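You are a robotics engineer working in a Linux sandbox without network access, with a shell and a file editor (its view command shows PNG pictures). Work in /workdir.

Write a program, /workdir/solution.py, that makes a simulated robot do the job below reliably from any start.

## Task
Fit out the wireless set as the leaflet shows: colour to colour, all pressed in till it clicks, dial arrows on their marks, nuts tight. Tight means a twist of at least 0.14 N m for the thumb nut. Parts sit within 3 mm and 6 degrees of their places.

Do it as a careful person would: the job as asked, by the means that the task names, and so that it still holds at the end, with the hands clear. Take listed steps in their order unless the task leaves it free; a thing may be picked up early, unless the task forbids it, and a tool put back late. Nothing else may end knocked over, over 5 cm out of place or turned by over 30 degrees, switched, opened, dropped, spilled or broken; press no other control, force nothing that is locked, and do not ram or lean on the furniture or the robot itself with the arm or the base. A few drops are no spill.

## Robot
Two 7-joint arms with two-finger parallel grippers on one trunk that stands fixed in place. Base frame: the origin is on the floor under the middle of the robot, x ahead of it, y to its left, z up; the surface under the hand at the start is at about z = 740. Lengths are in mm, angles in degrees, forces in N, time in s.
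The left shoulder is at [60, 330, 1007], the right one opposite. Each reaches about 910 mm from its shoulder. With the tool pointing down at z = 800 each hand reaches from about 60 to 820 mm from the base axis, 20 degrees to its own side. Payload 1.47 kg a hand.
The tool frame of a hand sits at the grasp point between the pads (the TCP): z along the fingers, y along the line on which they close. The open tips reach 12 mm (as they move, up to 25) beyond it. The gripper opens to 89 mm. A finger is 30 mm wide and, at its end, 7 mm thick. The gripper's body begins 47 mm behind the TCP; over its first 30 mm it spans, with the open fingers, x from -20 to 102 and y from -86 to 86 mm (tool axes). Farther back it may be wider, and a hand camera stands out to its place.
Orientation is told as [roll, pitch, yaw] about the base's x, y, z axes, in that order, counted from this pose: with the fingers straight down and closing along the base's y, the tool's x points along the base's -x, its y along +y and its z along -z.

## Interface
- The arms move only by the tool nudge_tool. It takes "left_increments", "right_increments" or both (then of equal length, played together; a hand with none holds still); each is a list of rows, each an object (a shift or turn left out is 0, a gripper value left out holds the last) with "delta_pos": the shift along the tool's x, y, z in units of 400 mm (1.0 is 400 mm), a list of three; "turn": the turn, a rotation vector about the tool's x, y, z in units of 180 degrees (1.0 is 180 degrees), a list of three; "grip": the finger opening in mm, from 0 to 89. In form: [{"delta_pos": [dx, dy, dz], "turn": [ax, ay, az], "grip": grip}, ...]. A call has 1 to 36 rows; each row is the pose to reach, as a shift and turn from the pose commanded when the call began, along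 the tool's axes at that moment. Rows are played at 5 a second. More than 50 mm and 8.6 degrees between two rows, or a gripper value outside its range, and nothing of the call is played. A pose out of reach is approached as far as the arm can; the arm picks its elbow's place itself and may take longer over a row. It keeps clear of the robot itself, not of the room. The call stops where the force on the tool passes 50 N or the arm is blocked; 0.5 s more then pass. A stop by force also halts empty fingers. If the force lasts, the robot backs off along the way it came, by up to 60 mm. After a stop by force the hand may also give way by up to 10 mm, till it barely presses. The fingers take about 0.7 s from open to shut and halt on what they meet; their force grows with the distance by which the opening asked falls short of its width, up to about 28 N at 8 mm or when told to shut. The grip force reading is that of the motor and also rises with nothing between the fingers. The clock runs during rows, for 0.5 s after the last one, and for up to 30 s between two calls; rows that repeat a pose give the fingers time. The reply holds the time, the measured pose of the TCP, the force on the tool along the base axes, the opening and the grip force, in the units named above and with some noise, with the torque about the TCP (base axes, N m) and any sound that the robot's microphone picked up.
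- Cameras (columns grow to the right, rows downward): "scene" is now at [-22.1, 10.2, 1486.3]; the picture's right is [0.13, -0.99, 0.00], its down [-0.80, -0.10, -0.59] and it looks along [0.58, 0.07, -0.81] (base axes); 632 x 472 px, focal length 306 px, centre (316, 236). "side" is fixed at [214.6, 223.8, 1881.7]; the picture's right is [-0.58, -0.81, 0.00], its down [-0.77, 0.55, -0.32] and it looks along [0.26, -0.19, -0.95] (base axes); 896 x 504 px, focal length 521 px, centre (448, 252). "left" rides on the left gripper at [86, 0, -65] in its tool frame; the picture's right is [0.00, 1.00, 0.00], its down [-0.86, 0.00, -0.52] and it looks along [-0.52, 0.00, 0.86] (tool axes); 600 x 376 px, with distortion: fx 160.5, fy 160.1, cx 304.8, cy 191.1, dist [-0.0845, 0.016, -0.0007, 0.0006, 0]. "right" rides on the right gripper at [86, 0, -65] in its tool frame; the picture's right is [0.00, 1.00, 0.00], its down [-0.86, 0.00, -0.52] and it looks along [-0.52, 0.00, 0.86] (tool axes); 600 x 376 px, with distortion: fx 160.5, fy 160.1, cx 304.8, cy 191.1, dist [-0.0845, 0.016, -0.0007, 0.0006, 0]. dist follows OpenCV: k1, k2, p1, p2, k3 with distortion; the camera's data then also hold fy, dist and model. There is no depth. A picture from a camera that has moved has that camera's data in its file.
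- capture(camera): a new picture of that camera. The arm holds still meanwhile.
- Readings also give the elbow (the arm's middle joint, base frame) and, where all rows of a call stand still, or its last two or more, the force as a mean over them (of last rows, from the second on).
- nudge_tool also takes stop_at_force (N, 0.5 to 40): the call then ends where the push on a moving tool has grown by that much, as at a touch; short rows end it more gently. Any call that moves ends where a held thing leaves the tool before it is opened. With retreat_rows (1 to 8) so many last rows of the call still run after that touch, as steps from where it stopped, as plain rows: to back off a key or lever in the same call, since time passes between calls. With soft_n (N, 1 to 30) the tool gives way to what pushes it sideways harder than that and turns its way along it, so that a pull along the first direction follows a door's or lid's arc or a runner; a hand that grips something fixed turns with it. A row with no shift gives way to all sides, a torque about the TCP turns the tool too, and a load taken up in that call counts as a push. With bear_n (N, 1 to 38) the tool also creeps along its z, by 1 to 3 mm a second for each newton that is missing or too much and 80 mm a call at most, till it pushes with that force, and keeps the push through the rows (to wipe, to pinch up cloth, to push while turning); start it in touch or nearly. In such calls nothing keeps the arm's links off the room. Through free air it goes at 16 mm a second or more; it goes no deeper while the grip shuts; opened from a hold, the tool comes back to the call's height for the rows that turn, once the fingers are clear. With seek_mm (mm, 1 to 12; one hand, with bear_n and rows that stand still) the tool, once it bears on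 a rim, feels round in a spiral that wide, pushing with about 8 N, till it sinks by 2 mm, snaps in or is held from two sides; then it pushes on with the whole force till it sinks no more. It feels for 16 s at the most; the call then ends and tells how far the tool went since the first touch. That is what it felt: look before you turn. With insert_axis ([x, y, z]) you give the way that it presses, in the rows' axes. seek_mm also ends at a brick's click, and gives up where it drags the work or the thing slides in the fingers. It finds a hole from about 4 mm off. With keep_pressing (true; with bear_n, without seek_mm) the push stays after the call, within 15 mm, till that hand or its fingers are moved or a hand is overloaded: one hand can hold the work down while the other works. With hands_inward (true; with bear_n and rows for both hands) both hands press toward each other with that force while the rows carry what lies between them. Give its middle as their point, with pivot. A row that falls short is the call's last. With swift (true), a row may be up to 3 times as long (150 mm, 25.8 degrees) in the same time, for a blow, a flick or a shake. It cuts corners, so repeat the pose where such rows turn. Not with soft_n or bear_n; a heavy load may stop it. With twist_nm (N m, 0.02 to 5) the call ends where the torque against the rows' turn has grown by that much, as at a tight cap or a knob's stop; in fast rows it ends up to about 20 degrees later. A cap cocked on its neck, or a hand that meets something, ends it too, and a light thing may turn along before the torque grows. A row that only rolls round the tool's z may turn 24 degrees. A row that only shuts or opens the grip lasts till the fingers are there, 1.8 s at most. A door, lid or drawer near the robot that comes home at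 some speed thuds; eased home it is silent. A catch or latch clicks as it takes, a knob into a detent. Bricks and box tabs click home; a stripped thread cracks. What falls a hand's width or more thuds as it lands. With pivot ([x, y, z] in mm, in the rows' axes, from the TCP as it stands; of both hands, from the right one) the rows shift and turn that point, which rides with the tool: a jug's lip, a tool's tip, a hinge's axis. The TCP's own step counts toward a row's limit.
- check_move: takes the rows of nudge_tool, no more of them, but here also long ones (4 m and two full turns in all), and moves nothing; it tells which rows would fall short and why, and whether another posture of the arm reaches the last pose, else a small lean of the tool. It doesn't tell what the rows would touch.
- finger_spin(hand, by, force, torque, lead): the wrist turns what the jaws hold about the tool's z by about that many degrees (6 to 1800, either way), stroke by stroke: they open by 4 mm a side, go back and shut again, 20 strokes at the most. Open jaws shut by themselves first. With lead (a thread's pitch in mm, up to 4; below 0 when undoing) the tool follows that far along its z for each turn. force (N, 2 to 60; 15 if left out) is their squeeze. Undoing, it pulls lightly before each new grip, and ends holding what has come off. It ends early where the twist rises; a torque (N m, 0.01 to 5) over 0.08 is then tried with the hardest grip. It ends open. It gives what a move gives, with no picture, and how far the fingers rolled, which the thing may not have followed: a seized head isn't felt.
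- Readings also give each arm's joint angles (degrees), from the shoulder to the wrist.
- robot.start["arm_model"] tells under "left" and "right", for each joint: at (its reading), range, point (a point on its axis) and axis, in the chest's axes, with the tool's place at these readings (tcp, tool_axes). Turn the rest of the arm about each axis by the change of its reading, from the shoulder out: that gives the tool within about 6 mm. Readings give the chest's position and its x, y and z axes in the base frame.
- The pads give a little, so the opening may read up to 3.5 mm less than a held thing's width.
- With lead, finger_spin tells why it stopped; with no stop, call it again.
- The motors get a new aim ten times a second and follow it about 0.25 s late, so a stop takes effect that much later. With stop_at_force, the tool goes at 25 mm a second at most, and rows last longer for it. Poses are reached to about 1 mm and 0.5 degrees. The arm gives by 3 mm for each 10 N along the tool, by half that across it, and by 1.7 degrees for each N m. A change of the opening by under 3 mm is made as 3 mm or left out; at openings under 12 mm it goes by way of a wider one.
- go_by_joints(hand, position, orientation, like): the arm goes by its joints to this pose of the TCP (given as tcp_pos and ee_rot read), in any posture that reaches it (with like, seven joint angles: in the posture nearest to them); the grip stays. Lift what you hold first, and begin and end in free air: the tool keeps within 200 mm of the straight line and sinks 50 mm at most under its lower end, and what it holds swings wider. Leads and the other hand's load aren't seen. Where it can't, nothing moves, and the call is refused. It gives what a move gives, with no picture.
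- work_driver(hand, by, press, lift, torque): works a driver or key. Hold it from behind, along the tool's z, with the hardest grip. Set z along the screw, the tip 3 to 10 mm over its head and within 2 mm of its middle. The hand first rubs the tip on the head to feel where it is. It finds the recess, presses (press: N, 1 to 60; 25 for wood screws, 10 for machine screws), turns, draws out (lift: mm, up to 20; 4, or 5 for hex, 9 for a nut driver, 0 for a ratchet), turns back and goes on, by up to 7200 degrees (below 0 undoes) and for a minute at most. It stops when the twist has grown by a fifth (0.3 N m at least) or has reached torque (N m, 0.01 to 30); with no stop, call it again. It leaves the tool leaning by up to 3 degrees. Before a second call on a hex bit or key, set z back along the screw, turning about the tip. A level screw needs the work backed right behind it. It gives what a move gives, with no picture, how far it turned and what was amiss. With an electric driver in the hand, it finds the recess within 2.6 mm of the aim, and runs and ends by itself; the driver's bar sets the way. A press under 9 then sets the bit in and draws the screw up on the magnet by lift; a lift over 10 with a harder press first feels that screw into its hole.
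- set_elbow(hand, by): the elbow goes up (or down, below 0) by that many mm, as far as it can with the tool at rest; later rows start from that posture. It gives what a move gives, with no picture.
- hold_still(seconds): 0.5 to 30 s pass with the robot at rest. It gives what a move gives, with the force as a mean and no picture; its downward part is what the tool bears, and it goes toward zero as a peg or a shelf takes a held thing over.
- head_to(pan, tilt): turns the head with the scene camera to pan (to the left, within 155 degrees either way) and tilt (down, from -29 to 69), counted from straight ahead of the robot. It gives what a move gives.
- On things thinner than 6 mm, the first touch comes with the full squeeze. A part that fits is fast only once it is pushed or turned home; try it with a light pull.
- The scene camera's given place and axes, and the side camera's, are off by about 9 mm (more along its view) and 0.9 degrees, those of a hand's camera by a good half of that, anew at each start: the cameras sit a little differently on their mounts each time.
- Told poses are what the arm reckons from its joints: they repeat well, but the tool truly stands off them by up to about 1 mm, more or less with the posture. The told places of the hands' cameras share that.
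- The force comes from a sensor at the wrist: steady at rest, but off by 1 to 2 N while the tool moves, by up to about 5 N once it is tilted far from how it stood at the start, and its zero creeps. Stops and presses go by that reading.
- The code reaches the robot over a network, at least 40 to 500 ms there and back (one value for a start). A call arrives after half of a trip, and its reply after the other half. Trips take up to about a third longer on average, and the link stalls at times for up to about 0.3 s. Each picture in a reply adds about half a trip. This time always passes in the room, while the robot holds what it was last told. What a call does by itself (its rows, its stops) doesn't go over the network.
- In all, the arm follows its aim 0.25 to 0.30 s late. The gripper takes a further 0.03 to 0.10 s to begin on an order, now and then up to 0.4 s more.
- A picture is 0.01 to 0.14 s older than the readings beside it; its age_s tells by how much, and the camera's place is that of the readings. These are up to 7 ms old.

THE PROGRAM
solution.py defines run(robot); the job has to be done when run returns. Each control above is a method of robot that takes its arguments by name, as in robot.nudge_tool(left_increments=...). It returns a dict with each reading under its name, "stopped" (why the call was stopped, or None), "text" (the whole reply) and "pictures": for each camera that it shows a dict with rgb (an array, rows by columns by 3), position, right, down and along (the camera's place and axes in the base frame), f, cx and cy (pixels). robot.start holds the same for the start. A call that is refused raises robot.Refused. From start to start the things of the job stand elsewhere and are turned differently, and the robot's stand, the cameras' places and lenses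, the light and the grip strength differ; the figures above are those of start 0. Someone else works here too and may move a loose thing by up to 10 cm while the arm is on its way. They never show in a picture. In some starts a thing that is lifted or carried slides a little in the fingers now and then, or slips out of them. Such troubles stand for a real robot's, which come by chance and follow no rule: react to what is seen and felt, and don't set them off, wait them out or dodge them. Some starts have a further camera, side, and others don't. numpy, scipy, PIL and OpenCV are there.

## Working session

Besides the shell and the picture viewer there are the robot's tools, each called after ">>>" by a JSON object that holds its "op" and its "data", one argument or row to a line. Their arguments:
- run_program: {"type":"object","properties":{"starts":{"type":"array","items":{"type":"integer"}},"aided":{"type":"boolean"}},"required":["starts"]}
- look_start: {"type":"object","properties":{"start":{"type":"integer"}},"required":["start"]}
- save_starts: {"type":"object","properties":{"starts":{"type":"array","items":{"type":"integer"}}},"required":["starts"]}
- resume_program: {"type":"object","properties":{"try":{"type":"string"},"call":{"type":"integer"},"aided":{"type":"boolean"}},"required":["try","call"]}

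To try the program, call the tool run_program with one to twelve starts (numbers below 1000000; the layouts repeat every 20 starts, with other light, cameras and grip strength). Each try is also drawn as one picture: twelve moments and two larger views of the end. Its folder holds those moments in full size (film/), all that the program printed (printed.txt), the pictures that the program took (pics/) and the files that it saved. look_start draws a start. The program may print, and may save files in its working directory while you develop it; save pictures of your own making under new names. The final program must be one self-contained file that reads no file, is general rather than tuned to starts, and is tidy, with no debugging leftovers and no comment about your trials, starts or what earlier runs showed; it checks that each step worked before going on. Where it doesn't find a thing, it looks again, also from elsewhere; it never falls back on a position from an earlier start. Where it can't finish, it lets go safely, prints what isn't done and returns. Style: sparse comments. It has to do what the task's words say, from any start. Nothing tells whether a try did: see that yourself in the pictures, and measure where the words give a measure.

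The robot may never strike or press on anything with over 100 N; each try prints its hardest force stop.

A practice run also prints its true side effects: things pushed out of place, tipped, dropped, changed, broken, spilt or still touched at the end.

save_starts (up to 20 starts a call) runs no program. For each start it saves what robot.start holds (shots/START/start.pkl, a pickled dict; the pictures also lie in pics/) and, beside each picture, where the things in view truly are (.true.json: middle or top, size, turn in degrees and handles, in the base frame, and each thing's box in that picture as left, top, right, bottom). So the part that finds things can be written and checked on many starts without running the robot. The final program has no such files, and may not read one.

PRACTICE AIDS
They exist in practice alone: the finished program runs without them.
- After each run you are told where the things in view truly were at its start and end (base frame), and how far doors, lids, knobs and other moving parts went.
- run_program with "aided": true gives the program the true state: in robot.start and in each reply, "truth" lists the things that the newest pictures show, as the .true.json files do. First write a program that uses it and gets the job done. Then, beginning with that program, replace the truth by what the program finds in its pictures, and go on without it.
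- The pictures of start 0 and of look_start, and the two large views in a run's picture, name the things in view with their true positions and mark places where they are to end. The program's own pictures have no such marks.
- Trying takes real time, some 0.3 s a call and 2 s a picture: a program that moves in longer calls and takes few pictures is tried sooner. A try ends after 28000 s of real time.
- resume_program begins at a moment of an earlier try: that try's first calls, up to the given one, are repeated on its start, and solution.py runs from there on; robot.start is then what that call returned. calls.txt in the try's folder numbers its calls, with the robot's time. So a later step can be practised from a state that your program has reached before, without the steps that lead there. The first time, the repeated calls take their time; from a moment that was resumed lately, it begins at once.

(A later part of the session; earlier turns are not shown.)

View /tmp/a.png

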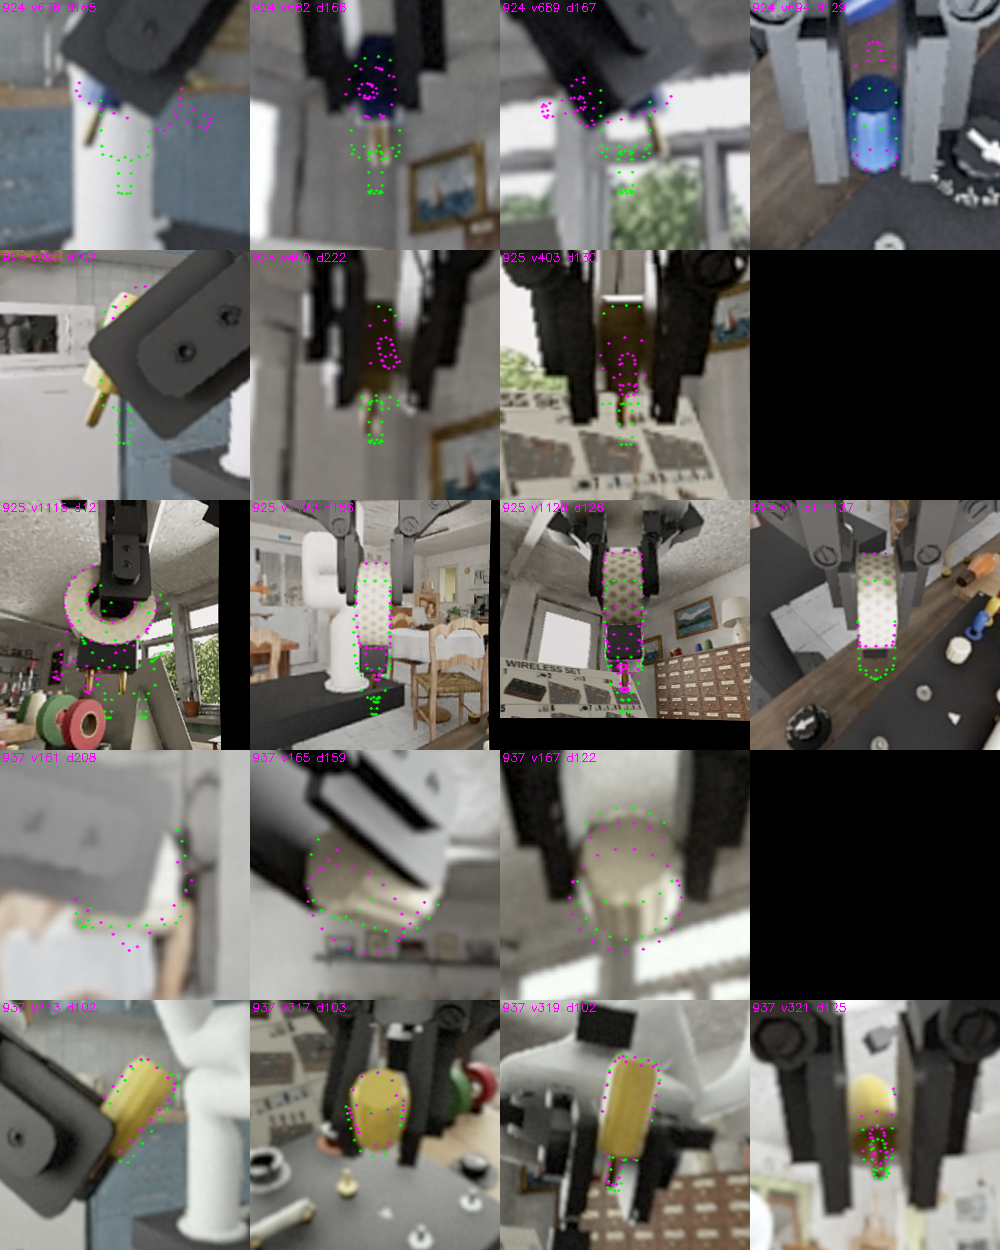

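```bash
cd /workdir && wc -l src/*.py && cat src/n_job.py
```

```text
   105 src/a_geom.py
    66 src/b_kin.py
    88 src/c_solid.py
   100 src/d_view.py
   146 src/e_case.py
   137 src/f_shape.py
    97 src/g_fit.py
   145 src/h_room.py
   234 src/i_find.py
   279 src/j_arm.py
   132 src/k_grasp.py
   194 src/l_plan.py
   362 src/m_look.py
   509 src/n_job.py
  2594 total
# ---------------------------------------------------------------- handling

def widest(tool, width, world, most=20):
    """The opening, up to so much over this width, that leaves the most room on both sides of each finger."""
    openings = np.minimum(width + np.arange(4, most + 1, 1.0), 89)
    fingers = np.array([finger_spheres(opening) for opening in openings])
    tops = world.frames[:, 2, 3] + dot(np.abs(world.frames[:, 2, :3]), world.halves)
    gaps = clearance(tool, fingers, world[tops > carry(tool, fingers[0, :8, :3])[:, 2].min()])
    return openings[np.minimum(gaps, (openings - width) / 2).argmax()]


def slips(arm):
    """Holds into which the load may have slid or turned between the pads."""
    skin, sort = carry(arm.hold, arm.load.kind.shape.skin[:, :3]), arm.load.kind.sort
    off_pads = np.abs(skin - (0, 0, tip_reach(arm.width) - 18)) - (15, 0, 18)
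    pivot = pose(pos=skin[np.argsort(np.maximum(off_pads[:, ::2], 0).sum(axis=1) - off_pads[:, 1])[:8]].mean(axis=0))
    slides = pose(pos=np.array([(0, 0, 0), (4, 0, 0), (-4, 0, 0), (0, 0, 4), (0, 0, -4), (0, 0, 9), (0, 0, -9)]))
    turns = np.r_[spin(Y, (0, 12, -12, 25, -25, 45, -45, 70, -70)), spin(X, (-8, 8) if sort == "valve" else ())]
    holds = (slides[:, None] @ pivot @ pose(turns) @ inverse(pivot) @ arm.hold).reshape(-1, 4, 4)
    return np.r_[holds, arm.hold @ pose(spin(X, (-40, -20, -8, 8, 20, 40)))] if sort == "coil" else holds


def fit_hold(arm, views):
    """The held part's pose as the views show it, its match, and the match of the pose in which it is taken to be."""
    kind, cover, starts = arm.load.kind, gripper_solids(arm.width).grown(0.5).moved(arm.tool), arm.tool @ slips(arm)
    frames = np.r_[refine(kind.shape, starts[:1], views, (2, 1.5, 1), cover, stiff(0.4, 0.5)),
                   refine(kind.shape, starts, views, (4, 3, 2, 1.5, 1), cover, stiff((2, 0.5, 2), (0.5, 4, 0.5), arm.tool[:3, :3]))]
    scores = match(kind, frames, views, cover)
    shown = scores * sum(np.bincount(sightlines(kind.shape, frames, view, cover)[0], minlength=len(frames)) for view in views)
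    scores *= (shown / (shown.max() + 1e-6)) ** 0.25
    return frames[scores.argmax()], scores.max(), scores[0]


def squared(kind, hold, width):
    """The hold that shutting fingers make of one that is askew."""
    axis, pads = hold[:3, 2 if kind.round else 0], pose(pos=[0, hold[1, 3], tip_reach(width) - 8])
    hold = pads @ pose(align(axis, unit(axis * (1, 0, 1)))) @ inverse(pads) @ hold
    return shifted(hold, -hold[1, 3] * Y)


class Handler(Lookout):
    """Picks parts up, passes them from hand to hand and lays them down."""

    def near_hand(self, arm, part):
        """What the fingers have to keep clear of, the part aside."""
        other = arm.other
        return self.planner.world(part).near(part.frame[:3, 3], 350) + (gripper_solids(other.width).moved(other.tool) if other.load else Solids())

    def close_on(self, part, grip, views=()):
        """Bring the open fingers about the part and shut them; the views are the other hand's, if that holds it."""
        arm, kind = grip.arm, part.kind
        tool, world = part.frame @ grip.frame, self.near_hand(arm, part)
        opening = widest(tool, grip.width, world)
        away = way_out(arm, tool, opening, world + part.solids)
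        if clearance(shifted(tool, away), finger_spheres(arm.width), world + part.solids) < 6:
            arm.grip(opening)
        self.go(arm, shifted(tool, away), tool)
        view, cover = arm.capture(), world.grown(-0.7).near(tool[:3, 3], 200)
        if view.shows(carry(part.frame, kind.shape.hull), cover).mean() > 0.4 and not part.socketed:
            frame = refine(kind.shape, part.frame[None], [view, *views], (3, 2, 1.5), cover, stiff(1.0, 1.0) if views else stiff((1.5, 1.5, 0.3), 0.5))
            if not views and part.troubles < 3 and match(kind, frame, [view], cover)[0] < 0.45 * min(part.score, kind.sure):
                raise Trouble(f"the {kind.name} has moved")
            shift = frame[0, :3, 3] - part.frame[:3, 3]
            tool = shifted(tool, shift * min(1, 3 / np.linalg.norm(shift + 1e-6)))
        arm.move(shifted(tool, away), shifted(tool, away / 2), grip=opening, step=12)
        arm.nudge(tool, stop_at_force=7, step=4)
        blocked = np.linalg.norm(arm.tool[:3, 3] - tool[:3, 3]) > 3
        if not blocked:
            arm.grip(0)
        if blocked or not (6 if grip.askew else grip.width - 4.5) < arm.width < grip.width + (7.5 if kind.sort == "valve" else 3):
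            arm.grip(opening)
            arm.move(shifted(tool, away))
            raise Trouble(f"the {kind.name} was not caught")
        arm.load, arm.grasp, part.left_in, part.socketed = part, grip, None, False
        arm.hold = squared(kind, inverse(grip.frame), arm.width) if grip.askew else inverse(grip.frame)

    def check_load(self, arm):
        if arm.load and (arm.width < 4 or "left the tool" in (arm.stopped or "")):
            part, arm.load = arm.load, None
            if not arm.other.load:
                part.fall()
            raise Trouble(f"the {part.kind.name} slipped out")
        if arm.load and not arm.grasp.askew and arm.width < arm.grasp.width - 7:
            arm.grasp.askew = True
            raise Trouble(f"the {arm.load.kind.name} has shifted in the fingers")

    def pick_up(self, part, grip):
        arm = grip.arm
        part.missed.append(part.frame @ grip.frame)
        self.use(arm)
        self.close_on(part, grip)
        part.missed = []
        start = arm.aim
        arm.move(shifted(start, 12 * Z), step=4)
        arm.move(shifted(start, 55 * Z), step=20)
        self.check_load(arm)

    def middle(self):
        return np.array([self.room.near + 130, np.clip(self.room.case[1, 3], 0, 60), 990])

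    def show_hold(self, arm):
        """Hold the load out for the other hand's camera, and correct the hold where the pictures plainly call for it."""
        part, kind = arm.load, arm.load.kind
        tools = pose(spin(Z, np.arange(0, 360, 15)) @ arm.tool[:3, :3], self.middle())
        self.go(arm, tools[np.argmin(arm.reach(tools, self.world(arm), arm.q)[0] + 8 * np.abs(np.abs(tools[:, 1, 1]) - 0.75))])
        self.check_load(arm)
        views = self.look_at_load(arm)
        self.park(arm.other)
        frame, best, kept = fit_hold(arm, views + [arm.capture()])
        if best > max(0.35 * kind.sure, 2 * kept) or (views and best > max(0.7 * kind.sure, 1.15 * kept)):
            arm.hold, part.frame = inverse(arm.tool) @ frame, frame
        if views and best > 0.9 * kind.sure and arm.grasp.askew:
            arm.grasp.askew, arm.grasp.width = False, arm.width + 1

    def study_hold(self, arm):
        """Check how the part sits in the fingers; gives the case's frame as this hand sees it."""
        self.check_load(arm)
        part, kind, views = arm.load, arm.load.kind, [arm.capture()]
        case = self.follow_case(views) if CASE.moved(self.room.case).distance(part.frame[:3, 3]) < 100 else self.room.case
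        if np.linalg.norm(carry(case @ inverse(self.room.case), part.frame[None, :3, 3]) - part.frame[:3, 3]) > 6:
            self.move_case(case)
            raise Trouble("the set has moved")
        frame, best, kept = fit_hold(arm, views)
        slid, tilted = np.linalg.norm(untwist(inverse(part.frame) @ frame).reshape(2, 3), axis=1)
        if best < 0.4 * kind.sure or (best > 1.2 * kept and (slid > 4.5 or tilted > 10)):
            with suppress(Trouble):
                self.show_hold(arm)
            if not arm.load:
                raise Trouble(f"the {kind.name} slipped out")
        elif kind.name == "dial":
            frame, plainness = best_spin(kind, part.frame, views, self.cover(part), 25)
            arm.hold = inverse(arm.tool) @ frame if plainness > 0.33 else arm.hold
        return case

    def let_go(self, arm):
        part, arm.load = arm.load, None
        world = self.near_hand(arm, part)
        opening = widest(arm.tool, arm.grasp.width, world, 14)
        arm.grip(opening)
        start, away = arm.tool, way_out(arm, arm.tool, opening, world + part.solids, 50)
        arm.nudge(shifted(arm.aim, away / 5), step=5)
        arm.move(shifted(start, away))

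    def hand_over(self, giver, grip):
        part, taker, world = giver.load, grip.arm, self.planner.world()
        frames = pose(Rotation.random(1500, 0).as_matrix(), self.middle() + self.planner.dice.uniform(-55, 55, (1500, 3)))
        tools = [frames @ inverse(giver.hold), frames @ grip.frame]
        facing = sum(arm.side * tool[:, 1, 2] + np.maximum(tool[:, 2, 2], 0) for arm, tool in zip((giver, taker), tools))
        facing[np.minimum(*(clearance(tool, BODY, world + TRUNK) for tool in tools)) < 45] = np.inf
        best = np.argsort(facing)[:250]
        first, second = (arm.reach(tool[best], world, arm.q, cling=0.5)[0] for arm, tool in zip((giver, taker), tools))
        cost = first + second + frames[best, 2, 3] / 100 + facing[best]
        if np.isinf(cost.min()):
            raise Trouble("the hands can't meet")
        self.go(giver, tools[0][best[cost.argmin()]])
        self.study_hold(giver)
        self.close_on(part, grip, [giver.capture()])
        self.let_go(giver)
        self.check_load(taker)
        self.park(giver)

    def over(self, arms, tools, width, height, world):
        """Bring one of the arms to so high above the handiest of these tool poses; gives the arm and that pose's index."""
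        path = shifted(tools[:, None], np.outer(np.linspace(0, height, 4), Z))
        gaps = np.minimum(clearance(path, finger_spheres(width), world), clearance(path, BODY, world) / 2).min(axis=1)
        risk = np.where(gaps > -1, np.maximum(5 - gaps, 0) ** 2 / 3 + (angle_between(tools[:, :3, 2], -Z) / 60) ** 2, np.inf)
        costs = risk + [sum(arm.reach(path[:, k], world, arm.q)[0] for k in (0, -1)) / 2 for arm in arms]
        for flat in np.argsort(costs, axis=None)[:min(4, np.isfinite(costs).sum())]:
            arm, pick = arms[flat // len(tools)], flat % len(tools)
            self.check_load(arm)
            with suppress(Trouble):
                self.use(arm)
                self.go(arm, path[pick, -1], tools[pick])
                return arm, pick
        raise Trouble("there is no room for the hand")

    def hover(self, arm, targets, height):
        """Carry the part to so high above the handiest of these poses and check on it; gives that pose as this hand sees it."""
        case = None
        for _ in range(2):
            tools = targets @ inverse(arm.hold)
            pick = self.over([arm], tools, arm.width + 4, height + 15, self.planner.world())[1]
            arm.move(shifted(tools[pick], height * Z))
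            case = self.study_hold(arm) if case is None else case
            if np.abs(untwist(inverse(shifted(targets[pick], height * Z)) @ arm.tool @ arm.hold)).max() < 8:
                break
        return case @ inverse(self.room.case) @ targets[pick]

    def lay_down(self, arm, targets):
        part, height = arm.load, 40 if arm.grasp.askew else 18
        target = self.hover(arm, targets, height)
        tool = target @ inverse(arm.hold)
        arm.move(shifted(tool, height * Z))
        arm.nudge(shifted(tool, 6 * Z), stop_at_force=4, step=4)
        if not arm.stopped:
            arm.touch(12, 3)
        self.check_load(arm)
        self.let_go(arm)
        part.frame = target
        if arm.grasp.askew:
            part.fall()

    def get_rid_of(self, arm):
        """Lay the load down in the open: as it rests if that can be done, else in any way."""
        part, world = arm.load, self.planner.world()
        rests = [tilt for tilt in part.kind.rests if tilt != (0 if part.kind.sort == "coil" else 46)]
        for tilts, count in ((rests, 2), (rests, 8), ((60, 120), 4), ((30, 150), 4), ((0, 180), 8)):
            places = [rest @ part.kind.grasps.copies for tilt in tilts
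                      for rest in self.planner.resting_places(part, tilt, part.frame[:3, 3], world, count)]
            arm.grasp.askew |= tilts is not rests
            with suppress(Trouble):
                if places:
                    self.lay_down(arm, np.concatenate(places))
            if not arm.load:
                return
        for _ in range(3):
            arm.nudge(shifted(arm.aim, -100 * Z), stop_at_force=4, step=4)
            if arm.stopped:
                break
        self.let_go(arm)
        part.fall()

    def empty_hands(self):
        for arm in self.arms:
            with suppress(Trouble):
                self.check_load(arm)
            with suppress(Trouble):
                if arm.load and arm.other.load:
                    self.let_go(arm)
                if arm.load:
                    arm.nudge(shifted(arm.aim, 25 * Z), step=6)
                    self.check_load(arm)
                    self.show_hold(arm)
            with suppress(Trouble):
                if arm.load:
                    self.get_rid_of(arm)


# ---------------------------------------------------------------- the job

class Fitter(Handler):
    """Brings the parts into their seats and makes them fast."""

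    def feel_in(self, arm, seat, home, trial, last):
        """Feel round for the seat with the held part and push; gives whether the part may be left there."""
        tool, clicks = home @ inverse(arm.hold), arm.clicks
        arm.move(shifted(tool, (seat.entry + 3) * Z), step=6)
        arm.bear(12 if seat.snaps else 10, 3 + min(trial, 2))
        self.check_load(arm)
        aside, above = np.linalg.norm((arm.tool - tool)[:2, 3]), (arm.tool - tool)[2, 3]
        entered = -6 < above < seat.snug and aside < 3.8 + 0.6 * trial
        if not (entered and seat.snaps) or arm.clicks > clicks:
            return entered
        sunk = arm.push(42, 9)
        self.check_load(arm)
        if seat.kind.name == "cartridge":
            return last or sunk > 7
        return aside < 2.3 and above > -0.7 and (sunk < 9 if seat.kind.round else last and sunk < 3)

    def draw_out(self, arm, seat, home):
        """Lift the held part off its seat, or push it home if it proves to stick in it; gives whether it came off."""
        rise = (seat.entry + 12 + home[2, 3] - arm.load.frame[2, 3]) * Z
        top = shifted(arm.tool, rise)
        arm.nudge(top, step=6)
        self.check_load(arm)
        if not arm.caught:
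            arm.move(top, step=6)
            return True
        arm.nudge(shifted(arm.aim, -rise), step=6)
        if seat.snaps:
            arm.push(42, 9)
            self.check_load(arm)
        return False

    def key_in(self, arm, seat, home):
        """Lower the held valve at several places till its base enters, then press at several turns till its key does; gives whether the base did."""
        def height():
            self.check_load(arm)
            return arm.load.frame[2, 3] - home[2, 3]

        def lift(above, turn):
            tool = shifted(home @ pose(spin(Z, turn), place) @ inverse(arm.hold), above * Z)
            arm.move(shifted(arm.tool, (above - height()) * Z), tool, step=5)

        clicks, rim = arm.clicks, np.inf
        for place in np.r_[[0 * Z], circle(6) * 2.4, circle(12) * 4.6]:
            lift(seat.entry + 6, 0)
            arm.touch(seat.entry + 11, 5)
            touched = height()
            if touched < 1.5:
                return False
            if touched < rim - 2.5:
                arm.push(15, 6)
                if height() < max(touched - 2.5, 8):
                    break
                rim = touched
        else:
            return False
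        highest = -np.inf
        for tries, turn in enumerate((0, 6, -6, 12, -12, 18, -18, 0)):
            if arm.clicks > clicks or height() < highest - 2.3:
                break
            if tries:
                place = (inverse(home) @ arm.load.frame)[:3, 3] * (1, 1, 0)
                lift(height() + 6, turn)
            arm.push(22, 16)
            highest = max(highest, height())
        if arm.clicks == clicks:
            arm.push(29)
            self.check_load(arm)
        return True

    def insert(self, arm, seat, targets):
        """Bring the held part into its seat and push; gives whether it clicked."""
        kind, clicks = seat.kind, arm.clicks
        slides = (0, 1.6, -1.6, 0, 0) if kind.name == "cartridge" else (0, 0, 0)
        for trial, slide in enumerate(slides):
            if trial and not slide:
                self.show_hold(arm)
            if not slide:
                target = self.hover(arm, targets, seat.entry + 12)
            home = target @ pose(pos=slide * Z)
            arm.move(shifted(home @ inverse(arm.hold), (seat.entry + 12) * Z), step=6)
            entered = self.key_in(arm, seat, home) if kind.sort == "valve" else self.feel_in(arm, seat, home, trial, trial + 1 == len(slides))
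            if entered or arm.clicks > clicks or not self.draw_out(arm, seat, home):
                return arm.clicks > clicks
        raise Trouble(f"the {kind.name} did not go in")

    def stand_over(self, place, width, part, leans=(0,)):
        """Bring the handier hand, pointing down at this opening, above the place; gives the arm and its pose with the tips there."""
        rots = (spin(Z, np.arange(0, 360, 15))[:, None] @ spin(Y, np.array(leans)) @ TOOL_DOWN).reshape(-1, 3, 3)
        tools = pose(rots, place - tip_reach(width) * rots[:, :, 2])
        arm, pick = self.over(self.arms, tools, width, 50, self.planner.ground(part) + self.room.walls())
        arm.move(arm.aim, shifted(tools[pick], 30 * Z), grip=width, step=5)
        return arm, tools[pick]

    def press_home(self, part):
        """Press on the part's top with shut fingers; gives whether it clicked."""
        top = np.r_[part.frame[:2, 3], carry(part.frame, part.kind.shape.hull)[:, 2].max()]
        try:
            arm, tool = self.stand_over(top, 0, part)
        except Trouble:
            arm, tool = self.stand_over(top, 0, part, (-24, -12, 12, 24))
        clicks = arm.clicks
        arm.move(shifted(tool, 8 * Z))
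        arm.touch(18)
        if arm.stopped and arm.clicks == clicks:
            arm.push(44)
        arm.move(shifted(tool, 40 * Z))
        return arm.clicks > clicks

    def tighten(self, part, seat):
        """Spin the nut down its stud; gives whether it was there and came tight."""
        arm, tool = self.stand_over((self.room.case @ seat.frame)[:3, 3] + Z, 32, part)
        arm.nudge(tool, stop_at_force=8, step=5)
        tight = there = np.linalg.norm((arm.tool - tool)[:3, 3]) < 3
        if there:
            arm.grip(0)
            tight = there = 18 < arm.width < 25
            arm.grip(32)
        for _ in range(4 * there):
            arm.call("finger_spin", hand=arm.hand, by=1800, torque=0.2, lead=0.8)
            tight, arm.aim = "torque" in (arm.stopped or ""), arm.tool
            if arm.stopped:
                break
        arm.move(shifted(arm.aim, 45 * Z))
        return tight

    def height_in(self, part, seat):
        """How far close pictures show the part above its place in the seat; None if it is not in the seat."""
        kind, home, views = part.kind, self.room.case @ seat.frame, []
        if part.socketed:
            return part.frame[2, 3] - home[2, 3]
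        if kind.round and abs(home[2, 2]) > 0.99:
            home = home @ pose(spin(Z, angle_about(Z, home[:3, 0], part.frame[:3, 0])))
        cover, starts = self.planner.ground(part).grown(-0.7).near(home[:3, 3], 200), shifted(home, np.outer(np.arange(0, seat.snug + 3, 2), Z))
        for enough in (0.4, 0.3) if kind.name == "link" else (0.75, 0.65):
            sides = [unseen_side(views, home[:3, 3])] if views else []
            new = self.look(home[:3, 3], kind.size, 2, without=[part], wanted=sides, downs=(35, 52))
            views += [corrected(view, self.follow_case([view]), self.room.case) for view in new]
            frames = refine(kind.shape, starts, views, (3, 2, 1.5), cover, stiff((0.5, 0.5, 2), 1.5))
            scores = match(kind, frames, views, cover)
            off = (frames[scores.argmax()] - home)[:3, 3]
            if scores.max() > enough * kind.sure and np.linalg.norm(off[:2]) < 2.5 and off[2] < seat.snug + 3:
                part.frame, part.score = frames[scores.argmax()], scores.max()
                return off[2]
        return None

    def make_fast(self, part, seat):
        """Press or screw a part that stands in its seat home; gives whether it is home."""
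        if part.kind.name == "nut":
            return any(self.tighten(part, seat) and (self.height_in(part, seat) or 0) < 2.5 for _ in range(2))
        for tries in range(3):
            height = self.height_in(part, seat)
            if height is None or part.kind.name == "link":
                return height is not None
            if tries == 2:
                return height < 1.5 and part.score > part.kind.sure
            if self.press_home(part):
                return True

    def set_arrow(self, part, seat):
        """Turn a seated dial till its arrow is on the mark; gives whether it is."""
        home = self.room.case @ seat.frame
        for tries in range(3):
            views = self.look(home[:3, 3], 25, 2, without=[part], downs=(52, 70))
            part.frame, plainness = best_spin(part.kind, home, views, self.cover(part))
            error = angle_about(Z, part.frame[:3, 0], home[:3, 0])
            if abs(error) < 2.5 + tries or tries == 2 or plainness < 0.3:
                return abs(error) < 5.5 and plainness >= 0.3
            arm, tool = self.stand_over(home[:3, 3] - 3 * Z, 46, part)
            arm.nudge(tool, stop_at_force=8, step=5)
            arm.grip(0)
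            arm.nudge(arm.aim @ pose(spin(Z, -error)), twist_nm=0.6, step=2)
            arm.grip(46)
            arm.move(shifted(arm.tool, 45 * Z))

    def bring(self, part, move):
        arm, seat = move.grips[-1].arm, move.seat
        self.pick_up(part, move.grips[0])
        if len(move.grips) > 1:
            self.hand_over(move.grips[0].arm, move.grips[1])
            if part.kind.sort == "coil":
                self.show_hold(arm)
        if not seat:
            return self.lay_down(arm, move.target @ (part.kind.grasps.copies if abs(move.target[2, 2]) > 0.99 else pose()[None]))
        clicked = self.insert(arm, seat, move.target[None] if part.kind.keyed else move.target @ part.kind.grasps.copies)
        part.left_in, part.seat = seat, seat if clicked else None
        if part.kind.sort == "valve" and not clicked:
            part.socketed, part.frame = True, shifted(self.room.case @ seat.frame, 4 * Z)
        self.let_go(arm)
        self.finish(part, seat)

    def finish(self, part, seat):
        if not (part.seat or self.make_fast(part, seat)):
            raise Trouble(f"the {part.kind.name} is not fast")
        part.seat, part.frame = seat, self.room.case @ seat.frame

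    def recover(self, seat):
        """Put down whatever is held, and look for whatever fell; it may have stayed in the seat."""
        self.empty_hands()
        for part in self.parts:
            if part.fell_at is not None:
                place, part.fell_at, part.frame = part.fell_at, None, self.room.case @ seat.frame
                if part.kind is seat.kind and np.linalg.norm(place - part.frame[:3, 3]) < 60 and self.height_in(part, seat) is not None:
                    part.left_in, part.socketed = seat, part.kind.sort == "valve"
                    return self.finish(part, seat)
                part.frame = None
                self.seek_near(part, place)

    def advance(self, part, seat):
        """One more move toward filling the seat."""
        views = self.inspect(part)
        move = self.planner.route(part, seat, not part.kind.keyed or self.find_key(part, views))
        for neighbour in self.planner.in_the_way(part) if move.cost > 14 else ():
            if np.isfinite(self.planner.put_aside(neighbour, part.frame[:3, 3]).cost):
                self.inspect(neighbour)
                part, move = neighbour, self.planner.put_aside(neighbour, part.frame[:3, 3])
                break
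        taking = self.planner.takings(part).min() if np.isfinite(move.cost) else np.inf
        cost, grip = self.planner.snatch(part) if taking > 7 else (np.inf, None)
        if cost + 5 < taking:
            self.pick_up(part, grip)
            return self.recover(seat)
        if np.isinf(move.cost):
            raise Trouble(f"the {part.kind.name} can't be taken")
        self.bring(part, move)

    def fill(self, seat):
        """Fill the seat, trying again after each trouble."""
        for _ in range(15):
            part = next((part for part in self.parts if part.left_in is seat and part.frame is not None), None) or self.locate(seat.kind)
            if part is None:
                return
            try:
                if not part.seat:
                    self.advance(part, seat)
                if part.seat:
                    seat.done = part.kind.name != "dial" or self.set_arrow(part, seat)
                    return
            except Trouble:
                part.troubles += 1
                with suppress(Trouble):
                    self.recover(seat)
                    self.track_case()
                if part.troubles % 3 == 0 and self.sweeps < MOST_SWEEPS:
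                    if part.frame is not None and not part.left_in and part.score < 1.2 * part.kind.sure:
                        self.ghosts.append(Part(part.kind, part.frame))
                        part.frame = None
                    self.review()

    def fit_out(self, seats):
        self.survey()
        for seat in seats * 2:
            if not seat.done:
                self.fill(seat)
        for arm in self.arms:
            self.park(arm)


def run(robot):
    seats = leaflet()
    try:
        Fitter(robot).fit_out(seats)
    except Trouble as trouble:
        print("Gave up:", trouble)
    for seat in seats:
        if not seat.done:
            print("Not done:", seat.kind.name)
```

```bash
cd /workdir && cat src/j_arm.py
```

```text
# ---------------------------------------------------------------- the arms

CAMERA = pose(np.array([[0, 1, 0], [-0.8551, 0, -0.5184], [-0.5184, 0, 0.8551]]).T, [86, 0, -65])
BODY = np.array([(x, y, -63, 17) for x in (-6, 6) for y in (-33, 0, 33)]
                + [(0, -20, -105, 33), (0, 20, -105, 33), (0, 0, -145, 46), (0, 0, -200, 47), (0, 0, -255, 50), (92, 0, -74, 19), (62, 0, -105, 18)], float)
BETWEEN_FINGERS = np.array([(0, y, 3, 9) for y in (-24, 0, 24)], float)
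LIMB = np.array([np.eye(7)[a] * (1 - share) + np.eye(7)[b] * share
                 for a, b, share in ((4, 3, 0), (4, 3, 0.25), (4, 3, 0.5), (4, 3, 0.75), (4, 3, 1), (2, 0, 0.1), (2, 0, 0.5))])
LIMB_RADII = np.array([70, 62, 62, 62, 68, 62, 62.0])
TRUNK = post(75, 700, 1070, 60, 330) + post(75, 700, 1070, 60, -330) + post(60, 700, 1560, -30, 0) + box((-300, 160), (-700, 700), (0, 745))


def finger_spheres(width):
    """Centres and radii of spheres that fill both fingers; the first eight are the tips' corners."""
    finger = [(x, y, 0, 0) for x in (-15, 15) for y in (0, 7)] + [(x, 3.5, 3.5, 3.5) for x in (-11.5, -4, 4, 11.5)]
    finger += [(x, 4.5, back, 4.5) for x in (-10.5, 0, 10.5) for back in (12, 22, 33)]
    finger += [(x, 8.5, back, 8.5) for x in (-5, 5) for back in (48, 61)] + [(0, 19, 62, 10), (0, 31, 72, 11)]
    return np.array([(x, side * (width / 2 + y), tip_reach(width) - back, r) for x, y, back, r in finger for side in (-1, 1)])


FINGERS = np.array([finger_spheres(width) for width in range(90)])


def clearance(frames, spheres, world):
    return np.min(world.distance(carry(frames, spheres[..., :3])) - spheres[..., 3], axis=-1)


def balls(centres, radii):
    return Solids(pose(pos=centres), np.outer(radii, (0.95, 0.95, 0.9)), np.ones(len(radii)))


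class Arm:
    def __init__(self, robot, hand, state):
        self.robot, self.hand, self.state, self.camera = robot, hand, state, Camera()
        self.kin = Kinematics(robot.start["arm_model"][hand], pose(np.array(state["chest axes"]).T, state["chest position"]))
        self.side = np.sign(self.kin.shoulder[1])
        self.aim, self.stopped, self.trail = self.tool, None, [self.q] * 8
        self.load, self.hold, self.grasp, self.other = None, None, None, None

    @property
    def tool(self):
        return pose(from_angles(self.state[f"{self.hand}_ee_rot"]), self.state[f"{self.hand}_tcp_pos"])

    @property
    def q(self):
        return np.array(self.state[f"{self.hand}_joint angles"], float)

    @property
    def width(self):
        return self.state[f"{self.hand}_grip_width"]

    @property
    def force(self):
        return np.array(self.state[f"{self.hand}_contact_force"])

    @property
    def caught(self):
        return self.load is not None and self.force[2] < -11

    @property
    def clicks(self):
        return self.state["clicks"]

    def call(self, control, **arguments):
        try:
            reply = getattr(self.robot, control)(**arguments)
        except self.robot.Refused as refusal:
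            raise Trouble(f"{control} was refused: {refusal}") from None
        self.state.update({key: value for key, value in reply.items() if key.startswith(HANDS)})
        self.listen(reply)
        self.stopped = reply["stopped"]
        if self.load:
            self.load.frame = self.tool @ self.hold

    def listen(self, reply):
        self.state["clicks"] += any(line.startswith("heard") and ("snap" in line or "click" in line) for line in reply["text"].splitlines())

    def capture(self):
        reply = self.robot.capture(camera=self.hand)
        self.listen(reply)
        return View(self.camera, reply["pictures"][self.hand], self.tool, self.width)

    def rows(self, targets, grip=None, step=30.0):
        """Rows that lead from the commanded pose through the targets."""
        frames = [self.aim]
        for target in targets:
            start, way = frames[-1], untwist(inverse(frames[-1]) @ target)
            count = int(max(1, np.ceil(np.linalg.norm(way[:3]) / step), np.ceil(np.linalg.norm(way[3:]) / min(8, step))))
            frames += [between(start, target, (k + 1) / count) for k in range(count)]
        if len(frames) > 37:
            return self.rows(targets, grip, step * 1.1)
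        ways = [untwist(inverse(self.aim) @ frame) for frame in frames[1:]]
        extra = {} if grip is None else {"grip": float(np.clip(grip, 0, 89))}
        return [{"delta_pos": (way[:3] / 400).tolist(), "turn": (way[3:] / 180).tolist(), **extra} for way in ways]

    def arrive(self, target):
        miss = untwist(inverse(target) @ self.tool)
        there = not self.stopped and np.linalg.norm(miss[:3]) < 1.6 and np.linalg.norm(miss[3:]) < 1
        self.aim = target if there else self.tool
        return there

    def nudge(self, *targets, grip=None, step=30.0, **options):
        """Move in straight lines; gives whether the tool got there."""
        self.call("nudge_tool", **{f"{self.hand}_increments": self.rows(targets, grip, step)}, **options)
        return self.arrive(targets[-1])

    def move(self, *targets, grip=None, step=10.0):
        """Move through free air, and make up for a miss."""
        if not (self.nudge(*targets, grip=grip, step=step) or self.stopped):
            self.nudge(targets[-1], step=step)
        if self.stopped:
            raise Trouble(f"the {self.hand} hand was stopped: {self.stopped}")

    def bear(self, force, seek):
        """Feel downward for a hole and push into it."""
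        down = (-self.aim[2, :3]).tolist()
        self.call("nudge_tool", **{f"{self.hand}_increments": self.rows([self.aim] * 3)}, bear_n=force, seek_mm=seek, insert_axis=down)
        self.aim = self.tool

    def touch(self, depth, force=4):
        """Go down slowly, by so much at most, till something is felt."""
        self.nudge(shifted(self.aim, -depth * Z), stop_at_force=force, step=1.3)

    def push(self, force, depth=12.0):
        """Press down in steps till it clicks, steering against the arm's sideways give; gives how far the tool sank."""
        start, zero, clicks = self.tool, self.force, self.clicks
        target = shifted(self.aim, -5 * Z)
        for _ in range(14):
            self.nudge(target, target, step=2.5)
            self.aim = self.tool if self.stopped else target
            load, sunk = self.force - zero, start[2, 3] - self.tool[2, 3]
            here = shifted(start, -sunk * Z)
            if self.stopped or self.clicks > clicks or load[2] > force - 1.5 or sunk > depth:
                break
            lead = untwist(inverse(self.tool) @ shifted(target, 0.3 * load * (1, 1, 0)))
            target = here @ twist(lead * min(load[2] + 8, force) / load[2]) if load[2] > 4 else shifted(target, -4 * Z)
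        stopped = self.stopped
        self.nudge(here, step=5)
        self.stopped = self.stopped or stopped
        return sunk

    def grip(self, width):
        self.call("nudge_tool", **{f"{self.hand}_increments": [{"grip": float(np.clip(width, 0, 89))}]})

    def spheres(self):
        load = [] if self.load is None else [np.pad(carry(self.hold, self.load.kind.shape.skin[::5, :3]), ((0, 0), (0, 1)), constant_values=3)]
        return np.concatenate([finger_spheres(self.width)[np.r_[0:8, 34:46]], BODY] + load)

    def solids(self):
        limb = balls(LIMB @ self.kin.forward(self.q)[1], LIMB_RADII)
        hand = (gripper_solids(self.width) + balls(BODY[6:, :3], BODY[6:, 3])).moved(self.tool)
        return limb + hand + (self.load.solids if self.load else Solids())

    def limb_clearance(self, places, world):
        return np.min((world + TRUNK).distance(LIMB[:5] @ places) - LIMB_RADII[:5], axis=-1)

    def reach(self, tools, world, near=None, step=10.0, cling=1.0, spare=4.0):
        """For each tool pose the cost of its best posture (infinite without one), and that posture."""
        costs, best = np.full(len(tools), np.inf), np.zeros((len(tools), 7))
        index, q, slack = self.kin.postures(tools, step) if len(tools) else ([], None, None)
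        if not len(index):
            return costs, best
        places, room = self.kin.forward(q)[1], np.minimum(q - self.kin.low, self.kin.high - q)
        cost = (np.sum((np.maximum(25 - room, 0) / 12) ** 2, axis=1) + (np.maximum(30 - slack, 0) / 16) ** 2 + (np.maximum(slack - 390, 0) / 45) ** 2
                + (np.maximum(20 - np.abs(q[:, 5]), 0) / 12) ** 2 + (np.maximum(1300 - places[:, 3, 2], 0) / 170) ** 2
                + (np.maximum(-55 - q[:, 5], 0) / 8) ** 2 + (np.maximum(8 - np.abs(q[:, 1]), 0) / 8) ** 2 + (q[:, 2] / 80) ** 2 + np.abs(q[:, 4]) / 200)
        if near is not None:
            cost += cling * (np.max(np.abs(q - near), axis=1) / 100 + np.sum(np.abs(q - near)[:, :6], axis=1) / 300)
        order = np.lexsort((cost, index))
        order = order[(np.arange(len(order)) - np.searchsorted(index[order], index[order]) < 6) & (slack[order] > spare) & (room[order].min(axis=1) > 6)]
        order = order[self.limb_clearance(places[order], world[(world.halves.max(axis=1) > 50) | (world.frames[:, 2, 3] > 920)]) > 8][::-1]
        costs[index[order]], best[index[order]] = cost[order], q[order]
        return costs, best

    def room_at(self, q, world):
        """The tool's places in these postures, and how far the arm keeps from things and from itself."""
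        tools, places = self.kin.forward(q)
        spheres = self.spheres()
        points = carry(tools, spheres[:, :3])
        own = np.linalg.norm(points[:, :, None] - (LIMB[3:] @ places)[:, None], axis=-1) - LIMB_RADII[3:]
        hand = np.minimum((world + TRUNK).distance(points), own.min(axis=-1) + 20) - spheres[:, 3]
        return tools[:, :3, 3], np.minimum(hand.min(axis=-1), self.limb_clearance(places, world))

    def way_cost(self, a, b, world, bounds):
        """What it costs to turn the joints evenly from a to b: more for passing near things, infinite for coming too near."""
        turn = np.abs(b - a).max()
        points, gap = self.room_at(np.linspace(a, b, int(turn / 4) + 3), world)
        gone = np.linspace(0, 1, len(gap)) * (np.linalg.norm(points[-1] - points[0]) + turn)
        need, wish = (np.minimum(most, np.minimum(gap[0] + rate * gone, gap[-1] + rate * gone[::-1]) - 3) for most, rate in ((16, 0.1), (45, 0.25)))
        outside = 0 if bounds is None else np.sum(~bounds(points) & (np.minimum(gone, gone[::-1]) > 70))
        return turn + 40 + np.maximum(wish - gap, 0).sum() + 30 * outside if np.all(gap >= need) else np.inf

    def stations(self, start, goal, world, spare):
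        """Postures by which a way may pass: above its ends, high over the table, where the arm came by, and so many at random."""
        dice, found = np.random.default_rng(spare), []
        for q, tool in zip((start, goal), self.kin.forward([start, goal])[0]):
            inward = unit((np.array([480, self.side * 100, 0]) - tool[:3, 3]) * (1, 1, 0))
            lifts = shifted(tool, np.array([(up * Z + aside * inward) for up in (0, 50, 110, 190, 280) for aside in (0, 60, 140)])[1:])
            found += [self.reach(lifts, world, q, 4.0, 3.0)]
        high = pose(spin(Z, np.arange(0, 360, 45))[:, None] @ TOOL_DOWN, [(430, self.side * y, 1080) for y in (0, 180, 360)])
        found += [self.reach(high.reshape(-1, 4, 4), world, (start + goal) / 2)]
        anywhere = np.linspace(start, goal, spare) + dice.normal(0, 25, (spare, 7))
        anywhere = anywhere[(self.kin.margin(anywhere) > 8) & np.all(self.kin.forward(anywhere)[0][:, (0, 2), 3] > (230, 900), axis=1)]
        postures = np.concatenate([q[np.isfinite(cost)] for cost, q in found] + [anywhere, self.trail[-8:]])
        points, gap = self.room_at(postures, world)
        return postures[(gap > np.where(np.arange(len(gap))[::-1] < 8, 12, 20)) & (points[:, 2] < 1250)]

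    def find_way(self, goal, world, bounds):
        """The postures along the cheapest clear way to the goal; a stretch is checked only once a way needs it."""
        start = self.q
        if self.way_cost(start, goal, world, bounds) < np.abs(goal - start).max() + 80:
            return [goal]
        for spare in (0, 400):
            nodes = [start, goal, *self.stations(start, goal, world, spare)]
            costs, known = np.abs(np.array(nodes)[:, None] - nodes).max(axis=-1) + 40, set()
            while len(known) < 200 + spare:
                before, way = dijkstra(costs, indices=1, return_predecessors=True)[1], [0]
                while way[-1] not in (1, -9999):
                    way.append(before[way[-1]])
                if way[-1] != 1:
                    break
                unknown = [pair for pair in zip(way, way[1:]) if pair not in known]
                if not unknown:
                    return [nodes[k] for k in way[1:]]
                for a, b in sorted(unknown, key=min):
                    costs[a, b] = costs[b, a] = self.way_cost(nodes[a], nodes[b], world, bounds)
                    known.add((a, b))
                    if np.isinf(costs[a, b]):
                        break
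        raise Trouble("no clear way")

    def astray(self, q):
        """Whether the arm is far from this posture; the first and third joints may stand in for each other."""
        off = self.q - q
        return np.abs(np.r_[off[[1, 3, 4, 5, 6]], off[0] + off[2], off[0] / 3]).max() > 15

    def swing(self, q, tool):
        """Go by the joints, in stages short enough to keep near straight lines and, with the wrist bent back, to this posture."""
        path, turn = self.kin.forward(np.linspace(self.q, q, 11))[0], np.abs(q - self.q).max()
        points = path[:, :3, 3]
        bulge = np.linalg.norm(points - np.linspace(points[0], points[-1], 11), axis=1).max()
        if bulge < 140 and points[:, 2].min() > points[[0, -1], 2].min() - 30 and (q[5] > -55 or turn < 30):
            with suppress(Trouble):
                self.call("go_by_joints", hand=self.hand, position=tool[:3, 3].tolist(), orientation=to_angles(tool[:3, :3]), like=q.tolist())
                return self.arrive(tool)
        if turn < 30:
            before, after = self.room_at(np.array([self.q, q]), self.other.solids())[1]
            if after < min(before, 70):
                raise Trouble("the arms would come too close")
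            return self.nudge(*path[2:-1:2], tool, step=20, stop_at_force=8)
        half = (self.q + q) / 2
        self.swing(half, path[5])
        if not (self.stopped or self.astray(half)):
            self.swing(q, tool)

    def travel(self, q, tool, world, bounds, stages):
        """Follow a clear way of at most so many stages to the tool pose, planning anew where the arm strays from it."""
        if self.caught:
            raise Trouble("the load is caught")
        for _ in range(3):
            way = self.find_way(q, world, bounds)
            if len(way) > stages:
                raise Trouble("the way is too winding")
            for via in way:
                self.trail.append(self.q)
                force, target = self.force, tool if via is q else self.kin.forward(via)[0]
                self.swing(via, target)
                if np.linalg.norm(self.force - force) > 8 and np.linalg.norm((self.tool - target)[:3, 3]) > 3 and not self.stopped:
                    self.nudge(shifted(self.aim, 20 * unit(self.force - force)), step=5)
                    self.stopped = "it met something"
                if self.stopped:
                    raise Trouble(f"the {self.hand} arm was stopped: {self.stopped}")
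                if self.astray(via):
                    break
            if np.abs(untwist(inverse(tool) @ self.tool)).max() < 5:
                return
        raise Trouble(f"the {self.hand} arm did not get there")
```

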